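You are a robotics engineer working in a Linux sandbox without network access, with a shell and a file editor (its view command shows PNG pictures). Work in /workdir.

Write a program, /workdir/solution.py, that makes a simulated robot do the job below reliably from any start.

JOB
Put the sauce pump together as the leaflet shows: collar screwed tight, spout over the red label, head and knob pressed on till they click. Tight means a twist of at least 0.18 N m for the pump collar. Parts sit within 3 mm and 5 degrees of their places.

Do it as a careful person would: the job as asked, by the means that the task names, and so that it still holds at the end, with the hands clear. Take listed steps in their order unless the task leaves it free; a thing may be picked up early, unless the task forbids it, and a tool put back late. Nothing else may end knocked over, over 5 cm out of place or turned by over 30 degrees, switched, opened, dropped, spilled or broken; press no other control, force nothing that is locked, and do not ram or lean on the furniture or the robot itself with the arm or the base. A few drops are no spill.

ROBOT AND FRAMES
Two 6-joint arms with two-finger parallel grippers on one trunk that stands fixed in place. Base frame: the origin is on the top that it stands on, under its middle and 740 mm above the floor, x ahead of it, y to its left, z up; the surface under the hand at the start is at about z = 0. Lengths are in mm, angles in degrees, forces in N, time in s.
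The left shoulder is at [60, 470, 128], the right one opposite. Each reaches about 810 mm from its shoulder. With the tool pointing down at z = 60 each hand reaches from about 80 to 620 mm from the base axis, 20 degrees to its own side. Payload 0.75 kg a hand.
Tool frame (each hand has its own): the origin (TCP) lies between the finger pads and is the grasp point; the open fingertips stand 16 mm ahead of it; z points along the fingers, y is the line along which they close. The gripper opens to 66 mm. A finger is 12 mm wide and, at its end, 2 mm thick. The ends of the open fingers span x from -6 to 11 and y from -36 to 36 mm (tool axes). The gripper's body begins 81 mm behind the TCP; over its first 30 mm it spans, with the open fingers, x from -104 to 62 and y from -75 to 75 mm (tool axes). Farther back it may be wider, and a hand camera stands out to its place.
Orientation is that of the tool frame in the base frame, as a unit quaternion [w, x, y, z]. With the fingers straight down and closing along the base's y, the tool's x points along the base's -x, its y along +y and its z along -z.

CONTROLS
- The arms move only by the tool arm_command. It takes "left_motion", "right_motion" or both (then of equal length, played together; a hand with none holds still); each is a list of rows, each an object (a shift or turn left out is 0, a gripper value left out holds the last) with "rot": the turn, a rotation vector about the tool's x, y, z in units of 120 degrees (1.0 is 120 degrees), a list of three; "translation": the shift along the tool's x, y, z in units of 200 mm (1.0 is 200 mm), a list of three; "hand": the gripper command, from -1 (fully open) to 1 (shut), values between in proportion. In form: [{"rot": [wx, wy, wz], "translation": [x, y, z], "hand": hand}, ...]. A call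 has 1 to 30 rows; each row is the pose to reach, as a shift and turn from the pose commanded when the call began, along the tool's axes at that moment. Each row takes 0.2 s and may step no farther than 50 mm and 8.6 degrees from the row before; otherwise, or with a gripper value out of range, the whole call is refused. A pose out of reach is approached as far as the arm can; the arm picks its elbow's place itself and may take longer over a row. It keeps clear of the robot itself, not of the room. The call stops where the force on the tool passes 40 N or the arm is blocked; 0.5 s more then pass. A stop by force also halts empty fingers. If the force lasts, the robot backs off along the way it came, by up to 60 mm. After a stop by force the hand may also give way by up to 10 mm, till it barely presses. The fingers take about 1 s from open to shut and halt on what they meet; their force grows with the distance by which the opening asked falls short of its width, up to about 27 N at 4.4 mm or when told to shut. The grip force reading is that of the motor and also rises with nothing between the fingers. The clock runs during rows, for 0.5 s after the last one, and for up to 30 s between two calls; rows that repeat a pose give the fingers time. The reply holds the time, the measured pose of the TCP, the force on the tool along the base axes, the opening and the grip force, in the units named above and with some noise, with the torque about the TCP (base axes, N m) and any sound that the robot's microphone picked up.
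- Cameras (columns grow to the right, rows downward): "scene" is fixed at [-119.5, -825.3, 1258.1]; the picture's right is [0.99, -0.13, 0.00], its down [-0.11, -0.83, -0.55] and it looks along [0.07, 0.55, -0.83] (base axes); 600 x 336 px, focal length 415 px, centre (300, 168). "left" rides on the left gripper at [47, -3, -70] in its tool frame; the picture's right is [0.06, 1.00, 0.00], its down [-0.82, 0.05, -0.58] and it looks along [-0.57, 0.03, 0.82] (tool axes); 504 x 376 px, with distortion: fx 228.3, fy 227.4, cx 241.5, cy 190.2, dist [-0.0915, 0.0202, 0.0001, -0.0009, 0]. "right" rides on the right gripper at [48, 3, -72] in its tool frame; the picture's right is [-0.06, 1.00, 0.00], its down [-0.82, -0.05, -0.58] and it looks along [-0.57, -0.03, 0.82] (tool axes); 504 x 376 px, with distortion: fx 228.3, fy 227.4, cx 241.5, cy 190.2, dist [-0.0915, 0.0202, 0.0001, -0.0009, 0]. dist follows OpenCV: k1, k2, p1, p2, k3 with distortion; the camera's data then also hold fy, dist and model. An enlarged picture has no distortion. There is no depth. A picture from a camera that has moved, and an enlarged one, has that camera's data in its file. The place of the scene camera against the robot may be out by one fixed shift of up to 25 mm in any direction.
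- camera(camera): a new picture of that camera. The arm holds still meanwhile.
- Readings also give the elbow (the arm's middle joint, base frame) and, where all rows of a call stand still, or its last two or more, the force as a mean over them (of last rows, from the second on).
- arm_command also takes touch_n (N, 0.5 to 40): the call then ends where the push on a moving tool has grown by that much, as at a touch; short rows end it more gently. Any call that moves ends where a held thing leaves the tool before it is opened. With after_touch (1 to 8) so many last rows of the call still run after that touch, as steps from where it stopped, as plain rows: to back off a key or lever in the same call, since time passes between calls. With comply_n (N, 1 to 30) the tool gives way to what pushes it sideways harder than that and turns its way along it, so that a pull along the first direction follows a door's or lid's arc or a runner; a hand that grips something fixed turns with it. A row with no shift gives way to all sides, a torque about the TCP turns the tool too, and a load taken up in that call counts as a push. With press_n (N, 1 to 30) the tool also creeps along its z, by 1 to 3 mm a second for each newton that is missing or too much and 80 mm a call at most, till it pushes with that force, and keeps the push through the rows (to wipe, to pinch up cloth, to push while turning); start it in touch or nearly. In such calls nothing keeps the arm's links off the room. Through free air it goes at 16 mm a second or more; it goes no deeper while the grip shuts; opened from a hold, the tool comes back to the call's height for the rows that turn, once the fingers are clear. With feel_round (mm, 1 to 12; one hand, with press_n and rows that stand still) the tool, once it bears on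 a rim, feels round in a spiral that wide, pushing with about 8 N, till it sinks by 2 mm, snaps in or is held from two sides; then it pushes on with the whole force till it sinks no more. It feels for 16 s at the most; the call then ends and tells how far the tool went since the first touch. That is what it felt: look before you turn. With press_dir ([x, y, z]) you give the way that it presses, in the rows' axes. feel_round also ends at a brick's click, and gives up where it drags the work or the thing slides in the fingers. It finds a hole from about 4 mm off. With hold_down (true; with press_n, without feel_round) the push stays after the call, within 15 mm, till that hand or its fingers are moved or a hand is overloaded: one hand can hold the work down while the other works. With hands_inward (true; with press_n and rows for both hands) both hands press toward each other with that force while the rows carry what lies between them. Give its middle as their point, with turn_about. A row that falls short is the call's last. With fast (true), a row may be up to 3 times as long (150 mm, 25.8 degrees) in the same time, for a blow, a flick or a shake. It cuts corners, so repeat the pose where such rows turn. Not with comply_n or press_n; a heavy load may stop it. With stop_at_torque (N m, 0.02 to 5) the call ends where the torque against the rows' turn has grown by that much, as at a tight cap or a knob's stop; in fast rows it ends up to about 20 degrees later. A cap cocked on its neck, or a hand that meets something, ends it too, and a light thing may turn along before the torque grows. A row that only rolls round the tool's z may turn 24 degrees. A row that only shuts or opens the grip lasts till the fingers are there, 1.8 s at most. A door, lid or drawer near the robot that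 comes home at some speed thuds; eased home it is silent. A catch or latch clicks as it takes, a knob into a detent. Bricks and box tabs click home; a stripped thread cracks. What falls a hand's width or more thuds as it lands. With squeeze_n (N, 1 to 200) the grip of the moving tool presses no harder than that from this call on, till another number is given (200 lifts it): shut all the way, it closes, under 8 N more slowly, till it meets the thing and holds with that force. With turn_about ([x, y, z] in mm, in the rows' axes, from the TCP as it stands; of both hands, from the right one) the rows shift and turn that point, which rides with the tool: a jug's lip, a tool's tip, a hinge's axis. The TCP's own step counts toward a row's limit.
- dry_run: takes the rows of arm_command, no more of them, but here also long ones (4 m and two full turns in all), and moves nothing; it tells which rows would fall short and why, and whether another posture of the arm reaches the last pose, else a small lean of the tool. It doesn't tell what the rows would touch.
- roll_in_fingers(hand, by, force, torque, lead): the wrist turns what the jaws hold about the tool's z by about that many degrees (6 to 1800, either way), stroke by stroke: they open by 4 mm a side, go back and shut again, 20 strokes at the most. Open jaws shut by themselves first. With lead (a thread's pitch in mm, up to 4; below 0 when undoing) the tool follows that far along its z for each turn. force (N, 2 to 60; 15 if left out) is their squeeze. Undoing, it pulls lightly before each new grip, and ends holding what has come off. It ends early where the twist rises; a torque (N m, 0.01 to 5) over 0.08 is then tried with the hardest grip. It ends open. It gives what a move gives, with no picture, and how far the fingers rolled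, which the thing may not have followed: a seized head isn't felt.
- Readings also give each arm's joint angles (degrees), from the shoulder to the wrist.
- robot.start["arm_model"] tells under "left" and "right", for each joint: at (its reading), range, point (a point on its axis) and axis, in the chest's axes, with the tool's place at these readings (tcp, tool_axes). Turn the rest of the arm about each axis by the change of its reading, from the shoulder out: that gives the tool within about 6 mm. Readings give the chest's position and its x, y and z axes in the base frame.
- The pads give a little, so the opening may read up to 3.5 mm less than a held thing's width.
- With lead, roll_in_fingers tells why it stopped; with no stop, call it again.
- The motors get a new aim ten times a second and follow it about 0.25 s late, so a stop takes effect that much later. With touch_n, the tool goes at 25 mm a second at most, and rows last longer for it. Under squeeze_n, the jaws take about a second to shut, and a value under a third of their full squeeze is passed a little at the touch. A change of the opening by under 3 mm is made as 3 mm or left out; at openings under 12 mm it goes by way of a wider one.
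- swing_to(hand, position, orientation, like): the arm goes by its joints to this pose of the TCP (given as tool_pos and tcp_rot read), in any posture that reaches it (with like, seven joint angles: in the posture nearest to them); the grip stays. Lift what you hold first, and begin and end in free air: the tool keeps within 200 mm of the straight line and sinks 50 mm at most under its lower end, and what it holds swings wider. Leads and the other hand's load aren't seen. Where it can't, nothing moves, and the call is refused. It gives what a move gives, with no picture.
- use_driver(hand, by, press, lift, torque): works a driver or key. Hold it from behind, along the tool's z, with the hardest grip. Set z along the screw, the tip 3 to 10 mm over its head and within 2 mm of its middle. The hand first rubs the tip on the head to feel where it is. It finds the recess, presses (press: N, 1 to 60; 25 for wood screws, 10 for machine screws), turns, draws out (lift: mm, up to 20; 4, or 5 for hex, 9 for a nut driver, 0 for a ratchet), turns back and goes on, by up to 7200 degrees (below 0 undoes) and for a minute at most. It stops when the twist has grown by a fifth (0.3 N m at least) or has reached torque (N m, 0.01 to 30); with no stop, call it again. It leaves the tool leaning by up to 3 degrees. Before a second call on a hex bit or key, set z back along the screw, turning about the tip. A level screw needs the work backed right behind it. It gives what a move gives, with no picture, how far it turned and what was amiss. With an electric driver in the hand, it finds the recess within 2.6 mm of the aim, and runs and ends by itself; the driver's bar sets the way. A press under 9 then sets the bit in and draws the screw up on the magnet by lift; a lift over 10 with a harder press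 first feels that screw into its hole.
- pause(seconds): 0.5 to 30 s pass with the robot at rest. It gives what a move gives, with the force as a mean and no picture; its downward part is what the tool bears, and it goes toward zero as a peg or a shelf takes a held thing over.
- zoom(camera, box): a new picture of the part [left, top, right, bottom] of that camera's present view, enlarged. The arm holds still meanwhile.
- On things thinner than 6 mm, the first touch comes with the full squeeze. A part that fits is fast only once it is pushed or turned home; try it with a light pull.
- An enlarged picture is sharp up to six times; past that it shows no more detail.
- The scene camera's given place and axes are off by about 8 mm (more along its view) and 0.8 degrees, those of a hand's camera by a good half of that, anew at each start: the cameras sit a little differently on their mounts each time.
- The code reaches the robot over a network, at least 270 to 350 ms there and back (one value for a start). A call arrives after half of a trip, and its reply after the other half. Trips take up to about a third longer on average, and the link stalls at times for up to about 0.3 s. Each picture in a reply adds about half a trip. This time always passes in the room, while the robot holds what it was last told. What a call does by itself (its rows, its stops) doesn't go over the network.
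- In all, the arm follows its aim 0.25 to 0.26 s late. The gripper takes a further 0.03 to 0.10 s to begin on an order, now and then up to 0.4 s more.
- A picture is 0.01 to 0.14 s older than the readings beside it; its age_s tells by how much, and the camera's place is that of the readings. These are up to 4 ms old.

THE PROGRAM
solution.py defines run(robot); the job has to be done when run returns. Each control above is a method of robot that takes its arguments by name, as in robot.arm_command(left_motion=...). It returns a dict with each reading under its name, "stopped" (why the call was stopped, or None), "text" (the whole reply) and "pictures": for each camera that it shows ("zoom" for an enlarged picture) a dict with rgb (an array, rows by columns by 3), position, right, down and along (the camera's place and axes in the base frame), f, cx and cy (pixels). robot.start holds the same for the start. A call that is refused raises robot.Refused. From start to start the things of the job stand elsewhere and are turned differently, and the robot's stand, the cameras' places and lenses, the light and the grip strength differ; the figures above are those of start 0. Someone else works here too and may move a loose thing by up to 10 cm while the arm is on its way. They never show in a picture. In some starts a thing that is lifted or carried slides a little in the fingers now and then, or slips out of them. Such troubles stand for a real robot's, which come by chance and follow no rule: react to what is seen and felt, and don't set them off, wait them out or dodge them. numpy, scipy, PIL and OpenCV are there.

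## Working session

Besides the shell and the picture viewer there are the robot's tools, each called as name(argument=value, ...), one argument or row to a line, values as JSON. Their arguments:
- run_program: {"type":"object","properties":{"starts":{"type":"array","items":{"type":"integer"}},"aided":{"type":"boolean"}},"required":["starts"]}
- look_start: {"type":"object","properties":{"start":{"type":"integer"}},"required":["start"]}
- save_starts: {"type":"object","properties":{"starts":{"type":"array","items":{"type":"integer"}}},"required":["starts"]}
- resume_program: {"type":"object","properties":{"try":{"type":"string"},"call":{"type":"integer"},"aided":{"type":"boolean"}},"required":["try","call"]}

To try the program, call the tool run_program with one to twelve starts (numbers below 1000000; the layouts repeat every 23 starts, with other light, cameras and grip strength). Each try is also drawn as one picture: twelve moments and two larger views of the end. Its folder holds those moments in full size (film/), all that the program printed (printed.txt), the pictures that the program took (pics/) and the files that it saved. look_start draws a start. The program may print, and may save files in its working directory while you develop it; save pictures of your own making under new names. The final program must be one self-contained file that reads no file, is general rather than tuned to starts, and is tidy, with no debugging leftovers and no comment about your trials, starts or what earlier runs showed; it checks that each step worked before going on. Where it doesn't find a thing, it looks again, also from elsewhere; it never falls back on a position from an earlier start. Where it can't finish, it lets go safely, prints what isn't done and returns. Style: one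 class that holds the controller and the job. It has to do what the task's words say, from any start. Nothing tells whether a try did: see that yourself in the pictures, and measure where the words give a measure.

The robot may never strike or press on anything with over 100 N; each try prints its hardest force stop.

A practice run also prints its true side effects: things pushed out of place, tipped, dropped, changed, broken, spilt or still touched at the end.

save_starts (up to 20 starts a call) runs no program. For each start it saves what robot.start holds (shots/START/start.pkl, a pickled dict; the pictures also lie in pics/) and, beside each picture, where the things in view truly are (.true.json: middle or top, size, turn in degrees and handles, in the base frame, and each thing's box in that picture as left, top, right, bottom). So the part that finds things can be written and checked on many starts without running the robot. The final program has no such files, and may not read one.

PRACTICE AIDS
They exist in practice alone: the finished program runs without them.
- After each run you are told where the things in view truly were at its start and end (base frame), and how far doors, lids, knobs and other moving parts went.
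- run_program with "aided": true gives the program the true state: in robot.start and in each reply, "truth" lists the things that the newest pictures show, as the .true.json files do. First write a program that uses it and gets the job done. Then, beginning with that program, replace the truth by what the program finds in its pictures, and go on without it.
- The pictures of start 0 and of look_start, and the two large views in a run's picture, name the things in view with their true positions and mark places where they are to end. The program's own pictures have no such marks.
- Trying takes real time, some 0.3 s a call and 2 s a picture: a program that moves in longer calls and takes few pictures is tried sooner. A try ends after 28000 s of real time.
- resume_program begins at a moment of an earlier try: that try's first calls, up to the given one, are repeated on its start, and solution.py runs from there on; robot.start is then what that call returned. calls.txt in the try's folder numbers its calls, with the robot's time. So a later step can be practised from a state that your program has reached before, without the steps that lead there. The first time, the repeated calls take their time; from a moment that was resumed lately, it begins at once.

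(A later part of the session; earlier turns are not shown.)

```bash
cd /workdir; cat src/a_geometry.py src/b_shapes.py src/c_parts.py
```

```text
"""Puts the sauce pump together as its leaflet shows.

Every part is known by its shape. It is found by fitting that shape's edges to the pictures,
picked up, measured again in the fingers, and steered to its seat by the hand's camera.
Lengths are in mm and angles in degrees; a pose is a 4 x 4 matrix in the base frame.
"""
import functools
import itertools
from types import SimpleNamespace

import cv2
import numpy as np
from numpy.linalg import inv, norm
from scipy.optimize import least_squares
from scipy.spatial import ConvexHull
from scipy.spatial.distance import cdist
from scipy.spatial.transform import Rotation

# ---------------------------------------------------------------- poses

X, Y, Z = np.eye(3)


def unit(v):
    return np.asarray(v, float) / max(norm(v), 1e-9)


def wrap(angle):
    return (angle + 180) % 360 - 180


def heading(v):
    return np.degrees(np.arctan2(v[1], v[0]))


def angle_between(a, b):
    return np.degrees(np.arctan2(norm(np.cross(a, b)), np.dot(a, b)))


def turn(rotvec):
    """The pose that turns by a rotation vector."""
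    T = np.eye(4)
    T[:3, :3] = cv2.Rodrigues(np.radians(np.asarray(rotvec, float)))[0]
    return T


def shift(v):
    T = np.eye(4)
    T[:3, 3] = v
    return T


def rotvec_of(T):
    return Rotation.from_matrix(T[:3, :3]).as_rotvec(degrees=True)


def apply(T, points):
    return np.asarray(points, float) @ T[:3, :3].T + T[:3, 3]


def swing(a, b):
    """The least turn that takes direction a to direction b."""
    axis = np.cross(a, b)
    if norm(axis) < 1e-6:
        axis = np.cross(a, [0.6, 0.8, 0.01])
    return turn(unit(axis) * angle_between(a, b))


def nudged(T, step, about=None):
    """T shifted by step[:3] and turned by step[3:], in base axes, about a point (its origin)."""
    about = T[:3, 3] if about is None else about
    return shift(about + step[:3]) @ turn(step[3:]) @ shift(-about) @ T


def gap_between(A, B):
    """The step that nudges pose A into pose B."""
    return np.r_[B[:3, 3] - A[:3, 3], rotvec_of(B @ inv(A))]


def blend(A, B, share):
    return nudged(A, gap_between(A, B) * share)


# ---------------------------------------------------------------- shapes

RASTER = 0.1


def solid(profile, core=(0, 0), frame=None, drawn=None):
    """A profile of (radius, height, crease) swept round an axis, or round a rectangular core.

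    The profile runs up the outside and down the inside; crease tells how well an edge shows
    where it is not an outline. A piece that is drawn by a function of its own hides nothing."""
    profile = np.array([(*p, 0)[:3] for p in profile], float)
    low = profile[:, 1].min()
    cells = np.round((profile[:, :2] - [0, low]) / RASTER).astype(np.int32) + [3, 3]
    cells[profile[:, 0] == 0, 0] = 0
    mask = np.zeros(cells.max(0)[::-1] + 4, np.uint8)
    cv2.fillPoly(mask, [cells], 1)
    frame = np.eye(4) if frame is None else frame
    half = (profile[:, 1].max() - low) / 2
    piece = SimpleNamespace(profile=profile, core=np.array(core, float), low=low, frame=frame, drawn=drawn,
                            middle=apply(frame, Z * (low + half)),
                            radius=np.hypot(half, norm(core) + profile[:, 0].max()),
                            mask=cv2.erode(mask, np.ones((5, 5), np.uint8)) > 0)
    piece.points = points_on(piece)
    return piece


def tube(a, b, radius, crease=0):
    a, b = np.array(a, float), np.array(b, float)
    length = norm(b - a)
    return solid([(0, 0), (radius, 0), (radius, length, crease), (0, length)],
                 frame=shift(a) @ swing(Z, unit(b - a)))


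def curve_rows(points, weight):
    along = np.gradient(points, axis=0)
    return np.c_[points, along / norm(along, axis=1, keepdims=True), np.broadcast_to(weight, len(points))]


def coil(radius, wire, pitch, length):
    """A spring of nine turns with closed ends; the two sides of its wire are its edges."""
    def drawn(eye, spacing):
        turns = np.linspace(-4.5, 4.5, int(18 * np.pi * radius / max(2 * spacing, 1.5)))
        heights = length / 2 + np.clip(turns * pitch, wire - length / 2, length / 2 - wire)
        points = np.c_[radius * np.cos(2 * np.pi * turns), radius * np.sin(2 * np.pi * turns), heights]
        side = np.cross(np.gradient(points, axis=0), points - eye)
        side *= wire / norm(side, axis=1, keepdims=True)
        weight = np.where(points[:, :2] @ eye[:2] > 0, 1, 0.5)
        return np.vstack([curve_rows(points + way * side, weight) for way in (-1, 1)])
    return solid([(0, 0), (radius + wire, 0), (radius + wire, length), (0, length)], drawn=drawn)


def mirror_ball(radius):
    """A polished ball; the horizon that it mirrors shows better than its outline."""
    def drawn(eye, spacing):
        level = np.pad(rim_path(np.zeros(2), radius, spacing)[1], ((0, 0), (0, 1)))
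        toward = unit(eye - Z * radius)
        horizon = level + toward
        horizon /= norm(horizon, axis=1, keepdims=True)
        return np.vstack([curve_rows(radius * (Z + horizon), 1),
                          curve_rows(radius * (Z + apply(swing(Z, toward), level)), 0.6)])
    return solid(radius * np.array([(0, 0), (0.7, 0.3), (1, 1), (0.7, 1.7), (0, 2)]), drawn=drawn)


def block(corners, crease=0):
    """The convex body round these corners."""
    corners = np.array(corners, float)
    hull = ConvexHull(corners)
    seams = [(corners[np.delete(hull.simplices[a], k)], a, b)
             for a, beside in enumerate(hull.neighbors) for k, b in enumerate(beside)
             if a < b and hull.equations[a, :3] @ hull.equations[b, :3] < 0.99]
    middle = corners.mean(0)
    return SimpleNamespace(profile=None, drawn=None, faces=hull.equations, seams=seams, crease=crease,
                           middle=middle, radius=norm(corners - middle, axis=1).max())


def placed(shape, T):
    """A shape of swept pieces, moved to pose T."""
    return [SimpleNamespace(**{**vars(piece), 'frame': T @ piece.frame, 'middle': apply(T, piece.middle)})
            for piece in shape]


def within(piece, points):
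    """Which of these points, in the part's axes, lie inside the piece."""
    p = apply(inv(piece.frame), points)
    out = np.maximum(np.abs(p[..., :2]) - piece.core, 0)
    rows, columns = piece.mask.shape
    i = np.clip((p[..., 2] - piece.low) / RASTER + 3.5, 0, rows - 1).astype(int)
    j = np.clip(np.hypot(out[..., 0], out[..., 1]) / RASTER + 3.5, 0, columns - 1).astype(int)
    return piece.mask[i, j]


def hidden(piece, points, eye):
    """Which of these points, in the part's axes, the piece hides from the eye."""
    if piece.drawn:
        return np.zeros(len(points), bool)
    if piece.profile is None:
        here, there = (p @ piece.faces[:, :3].T + piece.faces[:, 3] + 0.1 for p in (points, eye))
        cuts = here / np.where(here == there, 1e-9, here - there)
        return (np.where(here > 0, np.where(there > 0, 2, cuts), 0).max(1)
                < np.where((here <= 0) & (there > 0), cuts, 1).min(1))
    to_piece = inv(piece.frame)
    p, e = apply(to_piece, points), apply(to_piece, eye)
    reach = piece.core + piece.profile[:, 0].max()
    box = np.array([[*-reach, piece.low], [*reach, piece.profile[:, 1].max()]])
    with np.errstate(divide='ignore', invalid='ignore'):
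        cuts = (box[:, None] - p) / (e - p)
    enter, leave = np.maximum(cuts.min(0).max(1), 0), np.minimum(cuts.max(0).min(1), 1)
    crossing = np.flatnonzero(leave > enter)
    result = np.zeros(len(p), bool)
    shares = enter[crossing, None] + (leave - enter)[crossing, None] * np.linspace(0, 1, 48) ** 1.5
    rays = points[crossing, None] + shares[..., None] * (eye - points[crossing])[:, None]
    result[crossing] = within(piece, rays).any(1)
    return result


def rim_path(core, radius, spacing):
    """Points round a rim, with their outward directions."""
    count = 4 * max(3, int(np.pi * radius / 2 / spacing))
    azimuth = (np.arange(count) + 0.5) * 2 * np.pi / count
    outward = [np.c_[np.cos(azimuth), np.sin(azimuth)]]
    centres = [np.sign(outward[0]) * core]
    for axis, side in itertools.product((0, 1), (-1, 1)):
        count = int(2 * core[axis] / spacing)
        centre, way = np.zeros((2, count, 2))
        centre[:, axis] = np.linspace(-core[axis], core[axis], count)
        centre[:, 1 - axis], way[:, 1 - axis] = side * core[1 - axis], side
        centres.append(centre)
        outward.append(way)
    outward = np.vstack(outward)
    return np.vstack(centres) + radius * outward, outward


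def block_edges(piece, eye, spacing):
    facing = piece.faces[:, :3] @ eye + piece.faces[:, 3] > 0
    rows = [np.zeros((0, 7))]
    for (start, end), a, b in piece.seams:
        weight = 1 if facing[a] != facing[b] else piece.crease * facing[a]
        count = int(norm(end - start) / spacing + 0.5) * (weight > 0)
        rows.append(np.c_[start + np.outer((np.arange(count) + 0.5) / max(count, 1), end - start),
                          np.tile([*unit(end - start), weight], (count, 1))])
    return np.vstack(rows)


def piece_edges(piece, eye, spacing):
    """Rows of point, direction and weight for the outlines and creases that face the eye."""
    if piece.drawn:
        return piece.drawn(eye, spacing)
    if piece.profile is None:
        return block_edges(piece, eye, spacing)
    eye = apply(inv(piece.frame), eye)
    corners = piece.profile[:, :2]
    runs = np.roll(corners, -1, 0) - corners
    normals = np.c_[runs[:, 1], -runs[:, 0]] / np.maximum(norm(runs, axis=1), 1e-9)[:, None]
    rows = [np.zeros((0, 7))]
    for k, (r, z, crease) in enumerate(piece.profile):
        if r > 0:
            flat, out = rim_path(piece.core, r, spacing)
            toward = ((eye[:2] - flat) * out).sum(1)
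            before, after = (n[0] * toward + n[1] * (eye[2] - z) > 0 for n in normals[[k - 1, k]])
            weight = np.where(before != after, 1.0, crease * (before & after))
            height = np.full(len(flat), z)
            rows.append(np.c_[flat, height, -out[:, 1], out[:, 0], 0 * height, weight][weight > 0])
        count = int(norm(runs[k]) / spacing + 0.5)
        if normals[k, 0] < 0.05 or not count:
            continue
        radii, heights = (corners[k] + np.outer((np.arange(count) + 0.5) / count, runs[k])).T
        quarters = list(itertools.product((-1, 1), (-1, 1))) if piece.core.any() else [(0, 0)]
        for quarter, side in itertools.product(quarters, (-1, 1)):
            centre = piece.core * quarter
            away = eye[:2] - centre
            cosine = (r - normals[k, 1] / normals[k, 0] * (eye[2] - z)) / max(norm(away), 1e-6)
            if abs(cosine) < 1:
                azimuth = np.radians(heading(away)) + side * np.arccos(cosine)
                out = np.array([np.cos(azimuth), np.sin(azimuth)])
                if (out * quarter >= 0).all():
                    along = np.tile([*unit(np.r_[runs[k, 0] * out, runs[k, 1]]), 1], (count, 1))
                    rows.append(np.c_[centre + np.outer(radii, out), heights, along])
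    rows = np.vstack(rows)
    return np.c_[apply(piece.frame, rows[:, :3]), rows[:, 3:6] @ piece.frame[:3, :3].T, rows[:, 6]]


def distance_to(piece, points):
    """How far these points, in the part's axes, are outside the piece."""
    if piece.profile is None:
        return (points @ piece.faces[:, :3].T + piece.faces[:, 3]).max(1)
    p = apply(inv(piece.frame), points)
    flat = np.c_[norm(np.maximum(np.abs(p[:, :2]) - piece.core, 0), axis=1), p[:, 2]]
    corners = piece.profile[:, :2]
    runs = np.roll(corners, -1, 0) - corners
    offsets = flat[:, None] - corners
    shares = np.clip((offsets * runs).sum(2) / np.maximum((runs ** 2).sum(1), 1e-9), 0, 1)
    return norm(offsets - shares[..., None] * runs, axis=2).min(1) * np.where(within(piece, points), -1, 1)


def points_on(piece):
    """Points on a swept piece's rims and walls, in the part's axes."""
    corners = piece.profile[:, :2]
    spots = np.vstack([corners, (corners[1:] + corners[:-1]) / 2])
    rims = [np.pad(rim_path(piece.core, r, 20)[0], ((0, 0), (0, 1)), constant_values=z)
            for r, z in spots[np.unique(np.round(spots / 3), axis=0, return_index=True)[1]]]
    return apply(piece.frame, np.vstack(rims))


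# ---------------------------------------------------------------- the things on the table

BLUE, RED, YELLOW, BLACK, PALE = range(5)
GREYS = (PALE, BLACK)
BOARD = 8.0


def part(shape, colours, share=0.7, period=0, lying=(), holds=(), **details):
    """A thing with its origin at the middle of its foot.

    share of it has one of the colours; it looks the same after a turn by period degrees (0: any);
    lying lists the directions in it that point up when it lies; holds are its round places for
    the fingers, as (pose with z along the axis, width)."""
    hull = np.vstack([piece.points for piece in shape])
    middle = (hull.min(0) + hull.max(0)) / 2
    rests = [swing(up, Z) @ shift(-middle) for up in (Z, *lying)]
    rests = [shift(-Z * apply(T, hull)[:, 2].min()) @ T for T in rests]
    return SimpleNamespace(shape=shape, colours=colours, share=share, period=period, rests=rests, holds=holds,
                           hull=hull, middle=middle, radius=norm(hull - middle, axis=1).max(), **details)


def socket(x, y, outer, inner, height):
    return solid([(inner, BOARD), (outer, BOARD, 0.3), (outer, height, 0.5), (inner, height, 0.5)],
                 frame=shift([x, y, 0]))


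def hold(height, width):
    return shift(Z * height), width


MAT = solid([(0, 0), (12, 0), (12, BOARD, 0.5), (0, BOARD)], (88, 103))
# A part goes on its mate. Its foot meets the mate at the height entry and rests at the height seat.
PARTS = {
    'mat': part([MAT], [BLUE], period=180),
    'board': part([MAT, socket(60, 70, 19.6, 16.8, 53), socket(0, 70, 15.8, 13.5, 26),
                   socket(-62, 70, 8.2, 6.9, 30), socket(-62, -72, 7, 4, 17)], [BLUE], period=360),
    'crock': part([solid([(0, 0), (12, 0), (15.2, 3.5), (16, 119.6), (15.6, 120), (11, 120, 0.3),
                          (10.6, 119.6, 0.3), (9.6, 6), (0, 6)], (59, 40))], [PALE], period=180),
    'lid': part([solid([(0, 8), (18.3, 8), (18.3, 11, 0.7), (0, 11)], (58.7, 39.7)),
                 solid([(16.5, 11), (21.9, 11, 0.3), (22.3, 27, 0.3), (20.4, 29, 0.5), (18, 29, 0.5), (16.5, 27.2, 0.7)]),
                 solid([(0, 0), (7, 0), (9.5, 8), (0, 8)], (59, 40))],
                GREYS, 0.5, 180, holds=[hold(22, 44)], mate='crock', entry=120, seat=112),
    'cylinder': part([solid([(0, 0), (7, 0), (16, 14), (16, 118), (19.5, 118, 0.3), (19.5, 128, 0.5),
                             (15, 128, 0.3), (13, 126, 0.7), (13, 20), (0, 20)])],
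                     GREYS, lying=[X + 0.03 * Z], holds=[hold(125, 39)], mate='lid', entry=29, seat=-89),
    'ball': part([mirror_ball(7.5)], GREYS, 0.4, holds=[hold(9.5, 15)], mate='cylinder', entry=128, seat=20),
    'spring': part([coil(11, 0.85, 7.6, 62)], GREYS, 0.3, lying=[X], holds=[hold(54, 24)],
                   mate='cylinder', entry=128, seat=45),
    'piston': part([solid([(0, 0), (8, 0), (12.6, 6.8), (12.6, 24.5, 0.5), (7, 24.5, 0.2), (7, 73.5, 0.3),
                           (5.3, 73.5), (5.3, 83.5, 0.2), (3.6, 86, 0.3), (0, 86)])],
                   GREYS, lying=[X - 0.12 * Z], holds=[hold(66, 14)], mate='cylinder', entry=128, seat=103.5),
    'collar': part([solid([(23.5, 0), (27, 0), (27, 24.4), (25.6, 26, 0.5), (7.6, 26, 0.7), (7.6, 22.4), (23.5, 22.4)])],
                   [BLACK], holds=[hold(16, 54)], mate='piston', entry=63.6, seat=2.1),
    'ring': part([solid([(7.5, 0), (14, 0), (14, 14, 0.7), (9, 14, 0.3), (7.5, 12.6, 0.7)])],
                 [YELLOW], holds=[hold(10, 28)], mate='piston', entry=86, seat=28.1),
    'head': part([solid([(5.5, 0, 0.3), (14, 0, 0.3), (14, 29, 0.3), (5, 29), (5, 37), (3.5, 39, 0.2), (0, 39),
                         (0, 13), (5.5, 13)]),
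                  tube([0, -13, 20.2], [0, -67, 17.5], 4.8), tube([0, -65, 18.6], [0, -71.5, 6.3], 4.8)],
                 GREYS, period=360, lying=[0.13 * Y + X, 0.13 * Y - X], holds=[hold(19, 28)],
                 mate='piston', entry=86, seat=73.5),
    'knob': part([solid([(0, 0), (19.1, 0), (19.1, 13, 0.3), (13, 18, 0.3), (0, 18)])],
                 [RED], holds=[hold(10.5, 38)], mate='head', entry=39, seat=29),
}
BASES = ('board', 'mat', 'crock')
STEPS = tuple(name for name in PARTS if name not in BASES)
# The robot's pole and the feet of its arms, and the space behind the pole where the leaflet stands.
FIXTURES = [solid([(0, 0), (50, 0), (50, 48), (42, 50), (42, 105), (0, 105)]), tube(0 * Z, 600 * Z, 22),
            solid([(0, 0), (20, 0), (20, 420), (0, 420)], (300, 100), turn(Z * 45) @ shift([-200, 215, 0]))]
for foot in (shift([60, -470, 0]), shift([60, 470, 0])):
    FIXTURES += [solid([(0, 0), (104, 0), (104, 20), (0, 20)], frame=foot),
                 solid([(0, 0), (74, 0), (66, 90), (55, 160), (0, 160)], frame=foot),
                 solid([(0, 0), (20, 0), (20, 45), (0, 45)], (35, 35), foot @ shift([-115, 0, 0]))]


def on_table(points):
    """Whether these points lie over the part of the table, askew to the robot, that it works on."""
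    along, across = points[..., 0] + points[..., 1], points[..., 0] - points[..., 1]
    return (np.abs(across) < 560) & (-720 < along) & (along < 1000)
```

```bash
cd /workdir; cat src/d_vision.py src/e_arm.py
```

```text
# ---------------------------------------------------------------- pictures

BINS = 8


def make_view(picture, pose):
    """A picture without distortion, taken from that pose (x right, y down, z along)."""
    rgb, f, cx, cy = picture['rgb'], picture['f'], picture['cx'], picture['cy']
    if 'dist' in picture:
        lens = np.array([[f, 0, cx], [0, picture['fy'], cy], [0, 0, 1]])
        rgb = cv2.undistort(rgb, lens, np.array(picture['dist']), None,
                            np.array([[f, 0, cx], [0, f, cy], [0, 0, 1]]))
    smooth = cv2.GaussianBlur(rgb.astype(np.float32), (0, 0), 1.0)
    slopes = np.dstack([cv2.Scharr(smooth, -1, 1, 0), cv2.Scharr(smooth, -1, 0, 1)]) / 32
    steepness = norm(slopes, axis=2)
    return SimpleNamespace(rgb=rgb, pose=pose, f=f, centre=np.array([cx, cy]) - 0.5, slopes=slopes,
                           size=np.array(rgb.shape[1::-1]), maps={}, screens=[], steepness=steepness,
                           grain=max(0.5, np.percentile(steepness, 40)))


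def project(view, points):
    local = apply(inv(view.pose), points)
    return view.centre + view.f * local[..., :2] / np.maximum(local[..., 2:], 1)


def in_frame(view, pixels, margin=3):
    return ((pixels > margin) & (pixels < view.size - 1 - margin)).all(-1)


def sight(view, pixels):
    """The directions in which these pixels look."""
    flat = (np.asarray(pixels, float) - view.centre) / view.f
    return np.concatenate([flat, np.ones_like(flat[..., :1])], -1) @ view.pose[:3, :3].T


def on_level(view, pixels, height):
    rays = sight(view, pixels)
    return view.pose[:3, 3] + rays * (height - view.pose[2, 3]) / rays[..., 2:]


def sample(image, pixels):
    pixels = pixels.astype(np.float32)
    return cv2.remap(image, pixels[..., 0], pixels[..., 1], cv2.INTER_LINEAR,
                     borderMode=cv2.BORDER_REPLICATE)


def edge_strength(view, slopes, normals):
    """From 0 to 1: how clearly these colour slopes show an edge with these normals."""
    across = slopes[..., :3] * normals[..., :1] + slopes[..., 3:] * normals[..., 1:]
    across = np.einsum('...i,...i', across, across)
    whole = np.einsum('...i,...i', slopes, slopes) + 1e-6
    return across / (across + np.float32(2.5 * view.grain) ** 2) * (across / whole) ** 3, across


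def edge_maps(view, reach):
    """For each of some directions, how near a pixel lies to such an edge."""
    if 0 not in view.maps:
        angles = np.arange(BINS) * np.pi / BINS
        normals = np.c_[np.cos(angles), np.sin(angles)].astype(np.float32)
        view.maps[0] = [edge_strength(view, view.slopes, n)[0] for n in normals]
    if reach not in view.maps:
        patch = np.ones((reach | 1, reach | 1), np.uint8)
        view.maps[reach] = np.array([cv2.blur(cv2.dilate(cv2.blur(m, (3, 3)), patch), patch.shape)
                                     for m in view.maps[0]])
    return view.maps[reach]


def edges_seen(view, shape, T, pitch=5):
    """The edge points of a shape at pose T that the view shows, about pitch pixels apart."""
    eye = view.pose[:3, 3]
    spacing = pitch * norm(T[:3, 3] - eye) / view.f
    rows = np.vstack([piece_edges(piece, apply(inv(T), eye), spacing) for piece in shape])
    points = apply(T, rows[:, :3])
    keep = in_frame(view, project(view, points)) & ((points - eye) @ view.pose[:3, 2] > 10)
    for other, pose in [(shape, T)] + view.screens:
        for piece in other:
            keep[keep] = ~hidden(piece, apply(inv(pose), points[keep]), apply(inv(pose), eye))
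    rows, points = rows[keep], points[keep]
    pixels = project(view, points)
    along = project(view, points + 0.05 * rows[:, 3:6] @ T[:3, :3].T) - pixels
    along /= norm(along, axis=1, keepdims=True) + 1e-12
    moves = [np.tile(axis, (len(points), 1)) for axis in np.eye(3)]
    moves += [np.radians(np.cross(axis, points - T[:3, 3])) for axis in np.eye(3)]
    motion = np.stack([(project(view, points + 0.01 * m) - pixels) * 100 for m in moves], -1)
    return SimpleNamespace(pixels=pixels, along=along, normals=along[:, ::-1] * [1, -1],
                           weights=rows[:, 6], motion=motion, points=points)


def search_pose(view, shape, T, spread):
    """The pose near T whose edges lie best on the picture's; spread's columns are likely steps."""
    edges = edges_seen(view, shape, T)
    if len(edges.pixels) < 12:
        return T
    rng = np.random.default_rng(0)
    pick = rng.permutation(len(edges.pixels))[:160]
    pixels, weights = edges.pixels[pick], edges.weights[pick] / edges.weights[pick].sum()
    bins = np.round(np.arctan2(*edges.normals[pick].T[::-1]) * BINS / np.pi).astype(int) % BINS
    motion = (edges.motion[pick] @ spread).reshape(2 * len(pick), -1)
    _, sizes, ways = np.linalg.svd(motion / np.sqrt(len(pick)), full_matrices=False)
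    motion = (motion @ ways.T).astype(np.float32)
    reach = 2
    while np.prod(np.maximum(1, 3 * sizes / reach)) > 5000:
        reach *= 2
    guesses = rng.normal(size=(5000, len(sizes))) * 1.2
    for reach in [reach >> k for k in range(reach.bit_length())] + [1]:
        at = pixels + 0.5 + (guesses.astype(np.float32) @ motion.T).reshape(len(guesses), -1, 2)
        at = np.clip(at, 0, view.size - 1).astype(np.int32)
        scores = edge_maps(view, reach)[bins, at[..., 1], at[..., 0]] @ weights
        best = guesses[np.argsort(0.008 * (guesses ** 2).sum(1) - scores)[:80]]
        scatter = np.minimum(0.6, 0.4 * reach / (sizes + 1e-6))
        guesses = np.vstack([best, np.repeat(best, 25, 0) + rng.normal(size=(2000, len(sizes))) * scatter])
    return nudged(T, spread @ ways.T @ guesses[0])


def match_edges(view, edges, reach):
    """How far off, in pixels, the picture shows each edge point, and how clearly."""
    steps = np.arange(-2 * reach - 1, 2 * reach + 2) / 2
    across = edges.pixels[:, None] + steps[:, None] * edges.normals[:, None]
    spots = [across + k * edges.along[:, None] for k in (-2, 0, 2)]
    slopes = np.dstack([sum(sample(part, s) for s in spots) / 3
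                        for part in (view.slopes[..., :3].copy(), view.slopes[..., 3:].copy())])
    strength, power = edge_strength(view, slopes, edges.normals[:, None])
    size = np.sqrt(power)
    peak = (size[:, 1:-1] >= size[:, :-2]) & (size[:, 1:-1] > size[:, 2:])
    worth = peak * strength[:, 1:-1] * size[:, 1:-1] ** 0.3 * np.exp(-(steps[1:-1] / reach) ** 2)
    row, k = np.arange(len(size)), worth.argmax(1) + 1
    left, middle, right = size[row, k - 1], size[row, k], size[row, k + 1]
    fine = np.clip((right - left) / np.maximum(2 * (2 * middle - left - right), 1e-6), -0.5, 0.5)
    return steps[k] + fine / 2, strength[row, k] * (worth.max(1) > 0)


def refine_pose(views, shape, T, spread, guess=None, reaches=(4, 3, 2, 2)):
    """Pulls the shape's edges on to those of the views. T and spread tell what was known before.

    The fit holds the pose, the share of the edges that was seen, and the pose's covariance."""
    pose = T if guess is None else guess
    state = np.linalg.lstsq(spread, gap_between(T, pose), rcond=None)[0]
    fit = SimpleNamespace(pose=pose, seen=0.0, count=0, cover=spread @ spread.T)
    for reach in reaches:
        found = [(edges, *match_edges(view, edges, reach)) for view in views
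                 for edges in [edges_seen(view, shape, fit.pose)] if len(edges.pixels)]
        if sum(len(offs) for _, offs, _ in found) < 12:
            return fit
        slope = np.vstack([np.einsum('ni,nij->nj', e.normals, e.motion) for e, _, _ in found]) @ spread
        weights = np.concatenate([e.weights for e, _, _ in found])
        offs, clear = (np.concatenate([f[k] for f in found]) for k in (1, 2))
        step = np.zeros(len(state))
        for scale in (reach, reach / 2, reach / 3, reach / 3):
            trust = weights * clear / (1 + ((offs - slope @ step) / scale) ** 2) ** 2 / 4
            normal = slope.T @ (slope * trust[:, None]) + np.eye(len(state))
            step = np.linalg.solve(normal, slope.T @ (trust * offs) - state)
        state = state + step
        near = np.exp(-((offs - slope @ step) / 1.5) ** 2)
        fit = SimpleNamespace(pose=nudged(fit.pose, spread @ step), count=len(offs),
                              seen=np.average(clear * near, weights=weights),
                              cover=spread @ inv(normal) @ spread.T)
    return fit


def fit_pose(view, shape, T, spread):
    return refine_pose([view], shape, T, spread, search_pose(view, shape, T, spread))


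def spread_of(shifts, turns, lever=(0, 0, 0)):
    """Independent likely steps along and about the base axes, of a point that far from the pivot."""
    sizes = np.r_[np.broadcast_to(shifts, 3), np.broadcast_to(turns, 3)]
    steps = np.eye(6)
    steps[:3, 3:] = np.radians(np.cross(np.eye(3), lever)).T
    return (steps * sizes)[:, sizes > 0]


def colours_of(view):
    """The colour class of each pixel."""
    if 'colours' not in view.maps:
        r, g, b = cv2.split(cv2.blur(view.rgb, (3, 3)).astype(np.float32) + 6)
        tests = {BLUE: (b > 1.55 * r) & (b > 1.2 * g), RED: (r > 1.8 * g) & (r > 1.8 * b),
                 YELLOW: (g > 1.7 * b) & (r > 1.7 * b), BLACK: r + g + b < 280}
        view.maps['colours'] = np.select(list(tests.values()), list(tests), PALE).astype(np.uint8)
    return view.maps['colours']


def cells_of(view, points):
    """Rows and columns of the pixels that show these points, or of the nearest at the border."""
    at = np.clip(project(view, points) + 0.5, 0, view.size - 1).astype(np.int32)
    return at[..., 1], at[..., 0]


def explain(view, clouds, grain):
    """Marks the outlines of these clouds of points as known, and maps the edges that are left.

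    grain is the size of a pixel on the table."""
    known = np.zeros(view.size[::-1], np.uint8)
    for points in clouds:
        ahead = points[(points - view.pose[:3, 3]) @ view.pose[:3, 2] > 20]
        if len(ahead) > 2:
            cv2.fillConvexPoly(known, cv2.convexHull(np.round(project(view, ahead)).astype(np.int32)), 1)
    view.unknown = cv2.dilate(known, np.ones((5, 5), np.uint8)) == 0
    busy = cv2.medianBlur(((view.steepness > 5 * view.grain) & view.unknown).astype(np.uint8), 3)
    view.calm = cv2.distanceTransform(1 - busy, cv2.DIST_L2, 3) * grain
    view.clutter = cv2.blur(busy.astype(np.float32), (int(130 / grain),) * 2)


def colour_match(view, part, points):
    """From 0 to 1: whether enough of these points on a part (last axis but one) have its colours."""
    right = np.isin(np.arange(PALE + 1), part.colours)
    return np.minimum(1, right[colours_of(view)[cells_of(view, points)]].mean(-1) / part.share)


def inner_points(part, T, edges):
    return 0.8 * edges.points + 0.2 * apply(T, part.middle)


def scan(view, part, T, offsets, step, twist):
    """The score and pose with which a part shows best, shifted from T by about one of the offsets.

    The offsets lie step apart; the part may also be turned by up to twist about the vertical."""
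    edges = edges_seen(view, part.shape, T)
    if len(edges.pixels) < 12 or not len(offsets):
        return 0, T
    rng = np.random.default_rng(0)
    pick = rng.choice(len(edges.pixels), 64, p=edges.weights / edges.weights.sum())
    bins = np.round(np.arctan2(*edges.normals[pick].T[::-1]) * BINS / np.pi).astype(int) % BINS
    middle = apply(T, part.middle)
    points, inner = edges.points[pick], inner_points(part, T, edges)[pick]
    swirl = np.radians(np.cross(Z, points - middle))
    reach = int(1.2 * step * view.f / norm(middle - view.pose[:3, 3]))
    moves = np.c_[offsets, np.zeros(len(offsets))]
    for count, reach, keep, copies, scatter in ((16, reach, 200, 1, 0), (64, reach, 8, 60, 0.6),
                                                (64, 2, 4, 40, 0.2), (64, 1, 1, 1, 0)):
        shifts = moves[:, None, :3] + moves[:, None, 3:] * swirl[:count]
        cells = cells_of(view, points[:count] + shifts)
        scores = (edge_maps(view, reach)[(bins[:count], *cells)] * view.unknown[cells]).mean(1)
        scores *= 1 - np.clip(2.5 * view.clutter[cells].mean(1) - 0.4, 0, 0.5)
        scores *= colour_match(view, part, inner[:count] + shifts)
        moves = np.repeat(moves[np.argsort(-scores)[:keep]], copies, 0)
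        moves += rng.normal(size=moves.shape) * [step, step, 0, twist] * scatter
    return scores.max(), nudged(T, np.r_[moves[0, :3], 0, 0, moves[0, 3]], middle)

# ---------------------------------------------------------------- the arm

UPPER_ARM, FOREARM, WRIST = np.array([59.55, 0, 300]), 300.0, 200.0
LOWEST = np.array([-172, -100, 8, -172, 12, -172])
HIGHEST = np.array([172, 67, 170, 172, 122, 172])
FINGERS_DOWN = np.diag([-1.0, 1, -1, 1])
OPENING = 66.0
FINGERTIPS = np.array([3.0, 0, 16])
# How far each joint's aim must lead it: by friction, by friction per N m and by give per N m.
FRICTION = np.array([0.30, 0.26, 0.26, 0.10, 0.12, 0.27])
LOAD_FRICTION = np.array([0, 0.062, 0.062, 0.05, 0.05, 0])
GIVE = np.array([0, 0.2, 0.18, 0.7, 0.7, 0.7])
# The likely size of the arm's errors: joint zeros, bending per N m, its foot and its tool.
ARM_ERRORS = np.r_[2, 1, 1, 4, 3, 3, 0, 0.08, 0.1, 0.5, 0.5, 0, [1.5] * 3, [0.2] * 3, [2] * 3, [1] * 3]


def small_pose(step):
    return shift(step[:3]) @ turn(step[3:])


def link_poses(arm, q):
    """The poses of waist, upper arm, forearm, its roll, wrist and tool at joint angles q."""
    links = [(arm.shoulder, Z * arm.side), (0 * Z, Y), (UPPER_ARM, Y),
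             (Z * FOREARM, Z * arm.side), (0 * Z, Y), (Z * WRIST, Z * arm.side)]
    return list(itertools.accumulate((small_pose(np.r_[offset, axis * angle])
                                      for (offset, axis), angle in zip(links, q)), np.matmul))


def joints_for(arm, T):
    """The joint angles, elbow up, that put the tool at T. An arm too short ends up stretched."""
    wrist = apply(T, -Z * WRIST) - arm.shoulder
    upper, crank = norm(UPPER_ARM), np.degrees(np.arctan2(UPPER_ARM[0], UPPER_ARM[2]))
    bend = np.arccos(np.clip((wrist @ wrist - upper ** 2 - FOREARM ** 2) / (2 * upper * FOREARM), -1, 1))
    rise = np.arctan2(norm(wrist[:2]), wrist[2]) - np.arctan2(FOREARM * np.sin(bend),
                                                              upper + FOREARM * np.cos(bend))
    waist, rise, bend = heading(wrist), np.degrees(rise), np.degrees(bend)
    M = inv(turn(Z * waist) @ turn(Y * (rise + bend))) @ T
    roll, pitch, spin = heading(M[:2, 2]), angle_between(Z, M[:3, 2]), heading([-M[2, 0], M[2, 1]])
    return np.array([arm.side * waist, rise - crank, bend + crank, arm.side * roll, pitch, arm.side * spin])


def joint_loads(arm, q):
    """The torque of the arm's weight on each joint, in N m."""
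    links = link_poses(arm, q)
    weights = [(1, 7.8, apply(links[1], UPPER_ARM / 2)), (2, 6.9, apply(links[2], Z * FOREARM / 2)),
               (5, 6.9, apply(links[5], [-15, 0, -110]))]
    axes = [links[k][:3, 1] if k in (1, 2, 4) else links[k][:3, 2] * arm.side for k in range(6)]
    moments = [sum(weight * (middle - links[k][:3, 3]) for link, weight, middle in weights if link >= k)
               for k in range(6)]
    return np.array([m[0] * a[1] - m[1] * a[0] for m, a in zip(moments, axes)]) / 1000


def true_pose(arm, q, errors, loads=None):
    """Where the tool truly is when the joints read q."""
    loads = joint_loads(arm, q) if loads is None else loads
    tool = link_poses(arm, q + errors[:6] + errors[6:12] * loads)[-1]
    return nudged(tool, errors[12:18], arm.shoulder) @ small_pose(errors[18:])


def readings_for(arm, T):
    """What the joints read when the tool is truly at T."""
    flange = nudged(T @ inv(small_pose(arm.errors[18:])), -arm.errors[12:18], arm.shoulder)
    q = joints_for(arm, flange) - arm.errors[:6]
    return q - arm.errors[6:12] * joint_loads(arm, q)


def joint_margin(q):
    """The degrees left to the nearest end of a joint's useful range; a straight elbow counts."""
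    return min((q - LOWEST).min(), (HIGHEST - q).min(), q[2] - 24)


def tool_pose(point, facing, lean=0, roll=0):
    """The tool at a point, its fingers leaning from straight down toward the heading it faces."""
    return shift(point) @ turn(Z * facing) @ turn(-Y * lean) @ FINGERS_DOWN @ turn(Z * roll)


def finger_corners(side, gap):
    tip = itertools.product((-1.3, 8.7), (0, 1.9), [16])
    root = itertools.product((-23.5, 20.3), (6.2, 30.3), [-45])
    return np.array([(x, side * (y + gap / 2), z) for x, y, z in (*tip, *root)])


def fingers(gap):
    return [block(finger_corners(side, gap)) for side in (-1, 1)]


@functools.lru_cache
def hand_balls(gap):
    """Rows of middle and radius of balls, in tool axes, that together stand for the hand."""
    balls = [(52, 0, -76, 17), (-78, 0, -112, 31), (-45, 0, -120, 20)]
    balls += [(0, 0, z, 38) for z in (-130, -165, -200)]
    balls += [(x, y, -98, 17) for x in (-9, 9) for y in range(-60, 61, 20)]
    for side in (-1, 1):
        tip, root = np.split(finger_corners(side, gap), 2)
        for share in (0, 0.07, 0.15, 0.27, 0.42, 0.6, 0.8):
            ring = tip + share * (root - tip)
            balls += [(*p, 0) for p in (*ring, *(ring[:2] + ring[2:]) / 2)]
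        balls += [(x, side * (gap / 2 + 16), z, 13) for x in (-12, 12) for z in (-48, -70)]
    return np.array(balls, float)


def arm_balls(arm, q):
    links = link_poses(arm, q)
    fore = [(*apply(links[2], Z * FOREARM * share), 34) for share in np.linspace(0, 0.88, 7)]
    upper = [(*apply(links[1], UPPER_ARM * share), 34) for share in (0.5, 0.75)]
    return np.array(fore + upper)


def moved_balls(T, balls):
    return np.c_[apply(T, balls[:, :3]), balls[:, 3]]


def apart(balls, others):
    return (cdist(balls[:, :3], others[:, :3]) - balls[:, 3:] - others[:, 3]).min()


def distances(points, obstacles, enough):
    """How far each point is from the nearest of the (shape, pose) obstacles, up to enough."""
    least = np.array(np.broadcast_to(enough, len(points)), float)
    for shape, T in obstacles:
        local = apply(inv(T), points)
        for piece in shape:
            near = norm(local - piece.middle, axis=1) - piece.radius < least
            if near.any():
                least[near] = np.minimum(least[near], distance_to(piece, local[near]))
    return least


def clearance(balls, obstacles, enough):
    """The least distance from the balls to the table top and the obstacles, up to enough."""
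    points, radii = balls[:, :3], balls[:, 3]
    return (distances(points, obstacles, np.minimum(points[:, 2], enough + radii)) - radii).min()
```

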